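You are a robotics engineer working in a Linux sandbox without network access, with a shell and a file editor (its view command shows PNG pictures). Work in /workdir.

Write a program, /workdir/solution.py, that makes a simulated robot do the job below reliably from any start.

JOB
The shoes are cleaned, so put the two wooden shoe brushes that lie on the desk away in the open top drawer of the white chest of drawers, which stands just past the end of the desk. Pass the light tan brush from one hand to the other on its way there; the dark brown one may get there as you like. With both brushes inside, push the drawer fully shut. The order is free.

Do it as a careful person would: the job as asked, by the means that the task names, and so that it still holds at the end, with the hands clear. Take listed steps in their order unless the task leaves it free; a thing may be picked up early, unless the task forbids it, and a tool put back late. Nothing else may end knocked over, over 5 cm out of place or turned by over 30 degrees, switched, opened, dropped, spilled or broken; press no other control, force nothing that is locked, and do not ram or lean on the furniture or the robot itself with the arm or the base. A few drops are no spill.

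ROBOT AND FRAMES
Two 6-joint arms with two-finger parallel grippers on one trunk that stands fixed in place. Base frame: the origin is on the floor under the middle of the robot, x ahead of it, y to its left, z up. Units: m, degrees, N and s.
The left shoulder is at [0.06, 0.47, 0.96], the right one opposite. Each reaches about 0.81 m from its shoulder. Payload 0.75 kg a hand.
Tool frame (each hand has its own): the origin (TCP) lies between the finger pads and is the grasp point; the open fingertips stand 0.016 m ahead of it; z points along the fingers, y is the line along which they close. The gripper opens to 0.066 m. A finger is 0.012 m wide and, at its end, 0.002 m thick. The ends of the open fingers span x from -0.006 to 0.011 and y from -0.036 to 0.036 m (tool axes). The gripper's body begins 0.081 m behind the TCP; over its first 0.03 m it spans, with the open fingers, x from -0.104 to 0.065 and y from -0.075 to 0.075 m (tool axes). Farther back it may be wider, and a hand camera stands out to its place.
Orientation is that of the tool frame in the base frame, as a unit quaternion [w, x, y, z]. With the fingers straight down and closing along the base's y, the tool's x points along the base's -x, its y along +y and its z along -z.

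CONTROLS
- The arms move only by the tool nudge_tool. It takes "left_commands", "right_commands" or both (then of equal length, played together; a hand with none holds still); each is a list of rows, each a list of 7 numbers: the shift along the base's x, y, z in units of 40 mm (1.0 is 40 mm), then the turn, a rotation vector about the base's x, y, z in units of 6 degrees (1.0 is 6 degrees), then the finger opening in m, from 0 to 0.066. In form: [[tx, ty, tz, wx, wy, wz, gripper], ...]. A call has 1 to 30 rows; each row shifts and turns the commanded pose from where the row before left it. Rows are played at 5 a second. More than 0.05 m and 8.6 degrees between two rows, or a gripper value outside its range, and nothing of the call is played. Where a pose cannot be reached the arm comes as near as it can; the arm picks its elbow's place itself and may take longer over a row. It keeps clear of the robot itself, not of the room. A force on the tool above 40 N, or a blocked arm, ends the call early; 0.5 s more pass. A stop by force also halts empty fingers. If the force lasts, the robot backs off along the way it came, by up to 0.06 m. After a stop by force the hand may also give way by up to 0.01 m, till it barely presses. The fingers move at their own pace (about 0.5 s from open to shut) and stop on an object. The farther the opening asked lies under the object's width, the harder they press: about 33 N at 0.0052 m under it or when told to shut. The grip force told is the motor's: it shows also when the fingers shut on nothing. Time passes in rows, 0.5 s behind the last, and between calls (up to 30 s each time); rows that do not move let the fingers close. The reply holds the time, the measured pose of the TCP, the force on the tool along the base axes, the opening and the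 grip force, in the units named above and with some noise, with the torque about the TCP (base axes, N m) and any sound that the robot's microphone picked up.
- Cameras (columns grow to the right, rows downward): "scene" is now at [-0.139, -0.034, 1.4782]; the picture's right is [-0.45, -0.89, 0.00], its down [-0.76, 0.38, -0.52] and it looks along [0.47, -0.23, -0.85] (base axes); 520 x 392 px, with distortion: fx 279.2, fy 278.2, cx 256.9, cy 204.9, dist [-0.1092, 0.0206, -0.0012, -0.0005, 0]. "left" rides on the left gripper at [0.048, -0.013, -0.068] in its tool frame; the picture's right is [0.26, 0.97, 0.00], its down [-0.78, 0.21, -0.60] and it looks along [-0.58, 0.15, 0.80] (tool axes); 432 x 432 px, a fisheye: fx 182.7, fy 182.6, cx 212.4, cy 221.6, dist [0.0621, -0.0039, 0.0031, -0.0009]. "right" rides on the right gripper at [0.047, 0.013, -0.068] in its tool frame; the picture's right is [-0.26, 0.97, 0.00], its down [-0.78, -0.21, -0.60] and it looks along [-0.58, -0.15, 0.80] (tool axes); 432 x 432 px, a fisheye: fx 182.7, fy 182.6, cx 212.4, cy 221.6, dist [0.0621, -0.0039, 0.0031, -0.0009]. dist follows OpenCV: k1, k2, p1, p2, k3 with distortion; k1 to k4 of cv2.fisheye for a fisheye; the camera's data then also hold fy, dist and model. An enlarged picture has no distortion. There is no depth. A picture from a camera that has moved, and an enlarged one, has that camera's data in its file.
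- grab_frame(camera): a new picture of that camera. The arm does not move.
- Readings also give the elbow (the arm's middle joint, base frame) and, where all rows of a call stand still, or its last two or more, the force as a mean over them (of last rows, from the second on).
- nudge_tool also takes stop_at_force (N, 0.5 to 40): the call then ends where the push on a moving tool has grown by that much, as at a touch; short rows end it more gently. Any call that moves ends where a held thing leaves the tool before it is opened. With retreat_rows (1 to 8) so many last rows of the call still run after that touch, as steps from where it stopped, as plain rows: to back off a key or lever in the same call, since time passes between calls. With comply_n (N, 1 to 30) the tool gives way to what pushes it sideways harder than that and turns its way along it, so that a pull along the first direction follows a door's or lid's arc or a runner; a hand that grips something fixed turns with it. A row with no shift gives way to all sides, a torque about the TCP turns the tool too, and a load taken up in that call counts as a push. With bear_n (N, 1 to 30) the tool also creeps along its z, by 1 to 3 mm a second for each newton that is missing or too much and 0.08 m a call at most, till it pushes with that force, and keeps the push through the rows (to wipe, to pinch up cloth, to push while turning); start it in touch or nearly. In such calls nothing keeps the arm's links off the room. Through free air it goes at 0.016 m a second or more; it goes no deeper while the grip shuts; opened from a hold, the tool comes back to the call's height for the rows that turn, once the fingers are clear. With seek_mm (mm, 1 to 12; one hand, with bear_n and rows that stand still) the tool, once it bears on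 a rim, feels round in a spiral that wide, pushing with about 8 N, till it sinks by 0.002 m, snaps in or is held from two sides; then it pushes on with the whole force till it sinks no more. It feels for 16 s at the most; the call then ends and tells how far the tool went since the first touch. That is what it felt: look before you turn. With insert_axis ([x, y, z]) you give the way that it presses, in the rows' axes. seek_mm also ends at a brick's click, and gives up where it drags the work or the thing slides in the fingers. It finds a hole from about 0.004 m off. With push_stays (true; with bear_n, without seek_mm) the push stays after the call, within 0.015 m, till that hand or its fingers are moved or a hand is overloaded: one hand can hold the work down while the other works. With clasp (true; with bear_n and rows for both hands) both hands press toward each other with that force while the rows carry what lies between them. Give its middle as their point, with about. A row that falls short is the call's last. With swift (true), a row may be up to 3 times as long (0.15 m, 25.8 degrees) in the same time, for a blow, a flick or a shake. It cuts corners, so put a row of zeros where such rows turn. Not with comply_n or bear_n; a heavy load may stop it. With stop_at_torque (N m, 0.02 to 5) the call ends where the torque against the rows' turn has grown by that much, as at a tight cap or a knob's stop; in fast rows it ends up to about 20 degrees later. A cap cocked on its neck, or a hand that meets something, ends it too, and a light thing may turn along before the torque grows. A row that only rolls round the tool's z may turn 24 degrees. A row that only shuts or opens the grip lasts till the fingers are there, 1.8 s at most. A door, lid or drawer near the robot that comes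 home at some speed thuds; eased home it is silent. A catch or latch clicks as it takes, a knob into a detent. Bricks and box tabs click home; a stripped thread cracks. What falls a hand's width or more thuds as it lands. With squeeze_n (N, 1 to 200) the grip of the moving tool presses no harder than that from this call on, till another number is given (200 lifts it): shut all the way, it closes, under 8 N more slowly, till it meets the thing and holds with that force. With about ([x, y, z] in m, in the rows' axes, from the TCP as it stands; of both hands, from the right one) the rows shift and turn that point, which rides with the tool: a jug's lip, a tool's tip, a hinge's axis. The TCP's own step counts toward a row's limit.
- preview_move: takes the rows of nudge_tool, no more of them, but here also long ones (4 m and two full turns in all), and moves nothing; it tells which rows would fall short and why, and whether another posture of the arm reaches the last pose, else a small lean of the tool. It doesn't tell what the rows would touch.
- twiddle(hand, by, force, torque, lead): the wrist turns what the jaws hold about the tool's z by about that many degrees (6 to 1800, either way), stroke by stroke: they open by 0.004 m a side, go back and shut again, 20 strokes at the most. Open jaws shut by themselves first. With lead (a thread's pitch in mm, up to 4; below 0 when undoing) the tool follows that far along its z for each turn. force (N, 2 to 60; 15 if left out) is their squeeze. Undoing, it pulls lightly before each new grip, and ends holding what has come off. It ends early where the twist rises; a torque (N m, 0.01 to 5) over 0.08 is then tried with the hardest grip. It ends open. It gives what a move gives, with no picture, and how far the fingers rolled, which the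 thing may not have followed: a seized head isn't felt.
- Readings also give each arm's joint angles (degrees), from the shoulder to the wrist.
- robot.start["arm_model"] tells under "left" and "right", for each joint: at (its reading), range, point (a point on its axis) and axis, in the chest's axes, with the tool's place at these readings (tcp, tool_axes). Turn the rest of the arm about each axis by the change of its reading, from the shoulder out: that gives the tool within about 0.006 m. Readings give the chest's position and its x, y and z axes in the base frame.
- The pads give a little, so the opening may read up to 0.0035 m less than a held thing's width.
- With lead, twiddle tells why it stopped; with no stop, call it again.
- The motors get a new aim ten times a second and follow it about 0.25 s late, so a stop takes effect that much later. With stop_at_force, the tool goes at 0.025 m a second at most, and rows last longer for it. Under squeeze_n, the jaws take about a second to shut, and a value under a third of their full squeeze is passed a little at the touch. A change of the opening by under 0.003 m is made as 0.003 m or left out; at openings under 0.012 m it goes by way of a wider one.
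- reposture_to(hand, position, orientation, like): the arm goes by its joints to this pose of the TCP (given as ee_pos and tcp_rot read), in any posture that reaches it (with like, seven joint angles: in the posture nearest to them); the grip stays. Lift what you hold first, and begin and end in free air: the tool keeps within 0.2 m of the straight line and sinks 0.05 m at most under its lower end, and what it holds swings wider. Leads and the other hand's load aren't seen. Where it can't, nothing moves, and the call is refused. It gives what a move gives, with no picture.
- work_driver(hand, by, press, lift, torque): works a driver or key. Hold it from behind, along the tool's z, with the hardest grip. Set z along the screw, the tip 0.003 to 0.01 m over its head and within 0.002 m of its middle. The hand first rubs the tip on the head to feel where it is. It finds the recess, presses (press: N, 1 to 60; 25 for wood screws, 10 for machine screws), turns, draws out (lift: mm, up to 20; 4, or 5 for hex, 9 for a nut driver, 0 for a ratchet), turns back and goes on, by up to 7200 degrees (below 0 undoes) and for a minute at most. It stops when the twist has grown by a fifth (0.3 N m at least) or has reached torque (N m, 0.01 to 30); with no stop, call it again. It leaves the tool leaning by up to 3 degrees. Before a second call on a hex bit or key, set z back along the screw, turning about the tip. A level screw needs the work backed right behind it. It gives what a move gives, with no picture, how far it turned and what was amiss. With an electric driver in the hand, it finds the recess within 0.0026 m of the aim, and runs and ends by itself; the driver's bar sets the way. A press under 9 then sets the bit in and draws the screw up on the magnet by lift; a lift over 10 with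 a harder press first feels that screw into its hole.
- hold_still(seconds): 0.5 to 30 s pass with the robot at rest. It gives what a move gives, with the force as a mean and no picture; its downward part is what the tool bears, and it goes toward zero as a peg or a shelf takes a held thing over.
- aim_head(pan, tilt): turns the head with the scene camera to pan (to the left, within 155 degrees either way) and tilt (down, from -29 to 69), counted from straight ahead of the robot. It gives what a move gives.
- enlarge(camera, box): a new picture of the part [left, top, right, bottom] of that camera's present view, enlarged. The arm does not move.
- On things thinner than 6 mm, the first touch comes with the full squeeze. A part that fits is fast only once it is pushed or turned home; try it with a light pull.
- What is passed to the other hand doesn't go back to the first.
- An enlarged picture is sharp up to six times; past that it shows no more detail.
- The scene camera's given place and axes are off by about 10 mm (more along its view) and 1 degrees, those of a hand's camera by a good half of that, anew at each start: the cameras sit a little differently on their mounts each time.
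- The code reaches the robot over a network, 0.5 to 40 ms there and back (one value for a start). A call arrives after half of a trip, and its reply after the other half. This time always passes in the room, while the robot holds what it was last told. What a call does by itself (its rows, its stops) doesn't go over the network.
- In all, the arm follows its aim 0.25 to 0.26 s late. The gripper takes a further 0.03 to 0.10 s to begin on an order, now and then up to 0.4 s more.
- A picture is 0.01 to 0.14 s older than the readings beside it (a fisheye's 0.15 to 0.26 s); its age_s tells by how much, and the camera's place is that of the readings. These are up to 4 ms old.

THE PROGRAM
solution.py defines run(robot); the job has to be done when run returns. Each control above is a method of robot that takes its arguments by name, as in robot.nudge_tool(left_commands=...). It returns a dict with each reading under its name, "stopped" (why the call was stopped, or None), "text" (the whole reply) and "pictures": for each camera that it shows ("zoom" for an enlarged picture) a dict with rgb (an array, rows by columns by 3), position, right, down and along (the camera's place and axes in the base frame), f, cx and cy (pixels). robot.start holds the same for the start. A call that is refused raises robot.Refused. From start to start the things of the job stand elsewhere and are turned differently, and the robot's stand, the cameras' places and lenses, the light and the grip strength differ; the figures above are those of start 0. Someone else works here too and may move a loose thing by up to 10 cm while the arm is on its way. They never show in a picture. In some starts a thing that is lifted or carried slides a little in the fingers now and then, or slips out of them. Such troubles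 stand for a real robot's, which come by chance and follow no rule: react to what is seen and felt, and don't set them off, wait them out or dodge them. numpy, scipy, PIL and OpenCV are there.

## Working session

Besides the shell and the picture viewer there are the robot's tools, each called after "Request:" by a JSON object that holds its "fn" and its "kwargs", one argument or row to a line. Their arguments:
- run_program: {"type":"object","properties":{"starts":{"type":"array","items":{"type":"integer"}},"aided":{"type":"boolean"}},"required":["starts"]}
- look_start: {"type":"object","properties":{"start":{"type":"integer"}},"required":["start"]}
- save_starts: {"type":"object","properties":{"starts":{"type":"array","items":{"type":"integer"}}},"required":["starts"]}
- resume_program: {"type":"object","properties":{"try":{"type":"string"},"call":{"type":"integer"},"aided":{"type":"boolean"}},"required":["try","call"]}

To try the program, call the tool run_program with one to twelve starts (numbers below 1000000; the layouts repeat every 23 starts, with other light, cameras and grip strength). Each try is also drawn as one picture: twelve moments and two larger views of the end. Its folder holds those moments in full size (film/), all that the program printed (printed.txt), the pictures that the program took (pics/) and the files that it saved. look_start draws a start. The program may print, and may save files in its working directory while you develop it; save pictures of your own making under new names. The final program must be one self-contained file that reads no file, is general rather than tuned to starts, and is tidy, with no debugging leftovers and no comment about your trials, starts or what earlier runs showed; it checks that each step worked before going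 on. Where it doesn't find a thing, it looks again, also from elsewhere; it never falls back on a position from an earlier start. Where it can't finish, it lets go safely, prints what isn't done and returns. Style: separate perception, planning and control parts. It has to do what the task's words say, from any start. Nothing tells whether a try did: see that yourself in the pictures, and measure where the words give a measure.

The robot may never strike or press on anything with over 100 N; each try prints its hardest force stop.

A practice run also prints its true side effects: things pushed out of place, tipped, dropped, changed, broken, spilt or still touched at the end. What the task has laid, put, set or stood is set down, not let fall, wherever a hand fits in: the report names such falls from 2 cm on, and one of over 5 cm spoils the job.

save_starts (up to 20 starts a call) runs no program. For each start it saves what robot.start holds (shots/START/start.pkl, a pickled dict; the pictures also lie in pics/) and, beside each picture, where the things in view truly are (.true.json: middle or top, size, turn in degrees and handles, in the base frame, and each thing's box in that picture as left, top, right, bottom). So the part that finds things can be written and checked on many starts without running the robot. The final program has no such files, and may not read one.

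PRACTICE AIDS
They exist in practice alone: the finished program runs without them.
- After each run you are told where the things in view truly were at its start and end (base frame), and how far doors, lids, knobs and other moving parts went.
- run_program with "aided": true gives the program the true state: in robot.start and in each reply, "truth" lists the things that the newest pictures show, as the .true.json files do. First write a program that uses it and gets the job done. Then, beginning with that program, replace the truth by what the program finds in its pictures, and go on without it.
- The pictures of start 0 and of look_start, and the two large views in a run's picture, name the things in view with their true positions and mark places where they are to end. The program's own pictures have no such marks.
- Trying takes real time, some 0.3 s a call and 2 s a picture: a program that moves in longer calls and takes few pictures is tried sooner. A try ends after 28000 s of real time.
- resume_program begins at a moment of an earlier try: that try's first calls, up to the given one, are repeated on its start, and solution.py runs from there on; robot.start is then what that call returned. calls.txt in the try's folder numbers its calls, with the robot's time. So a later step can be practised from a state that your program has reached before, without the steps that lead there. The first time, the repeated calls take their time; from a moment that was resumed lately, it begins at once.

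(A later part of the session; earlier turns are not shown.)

View /workdir/v/a.png

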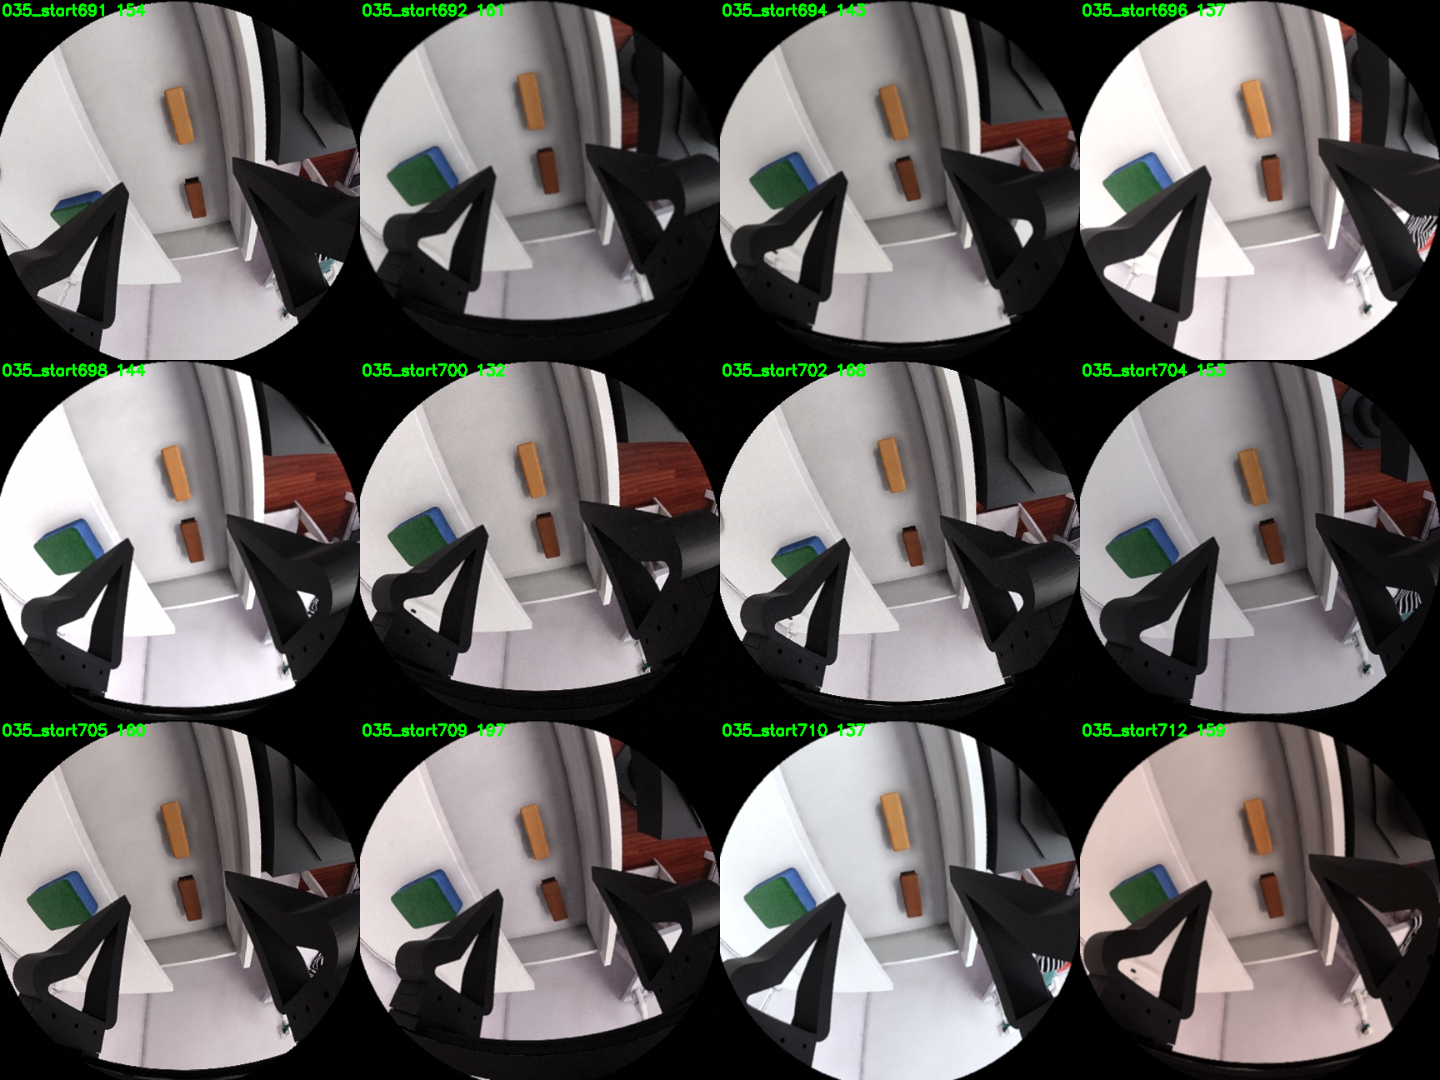

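View /workdir/v/b.png

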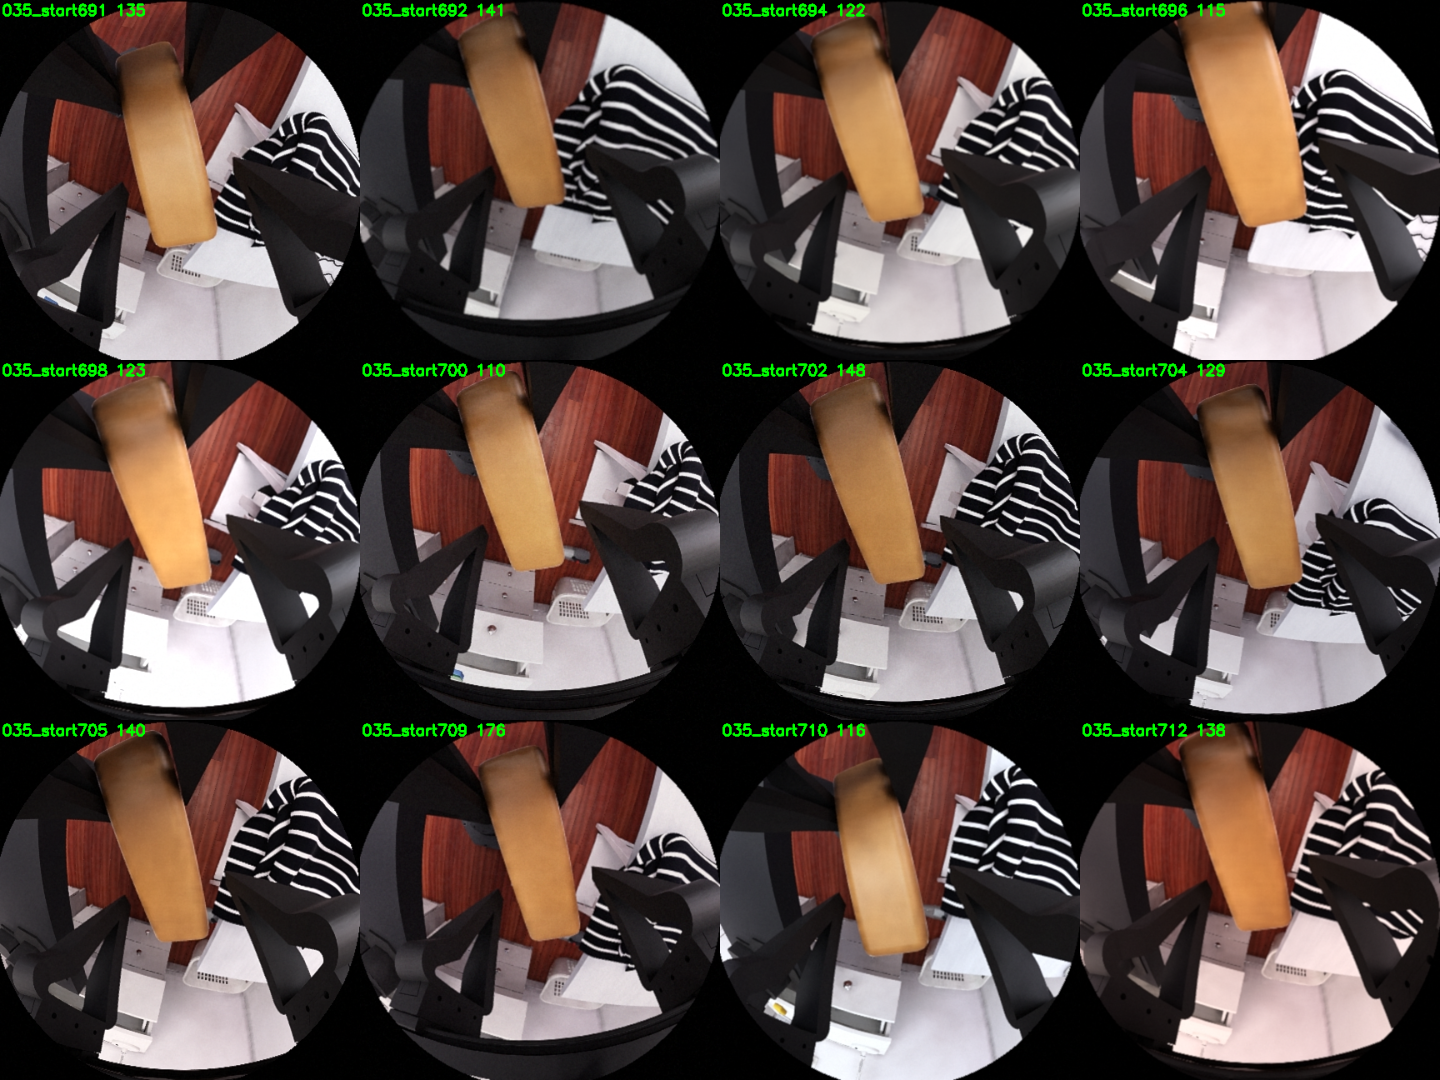

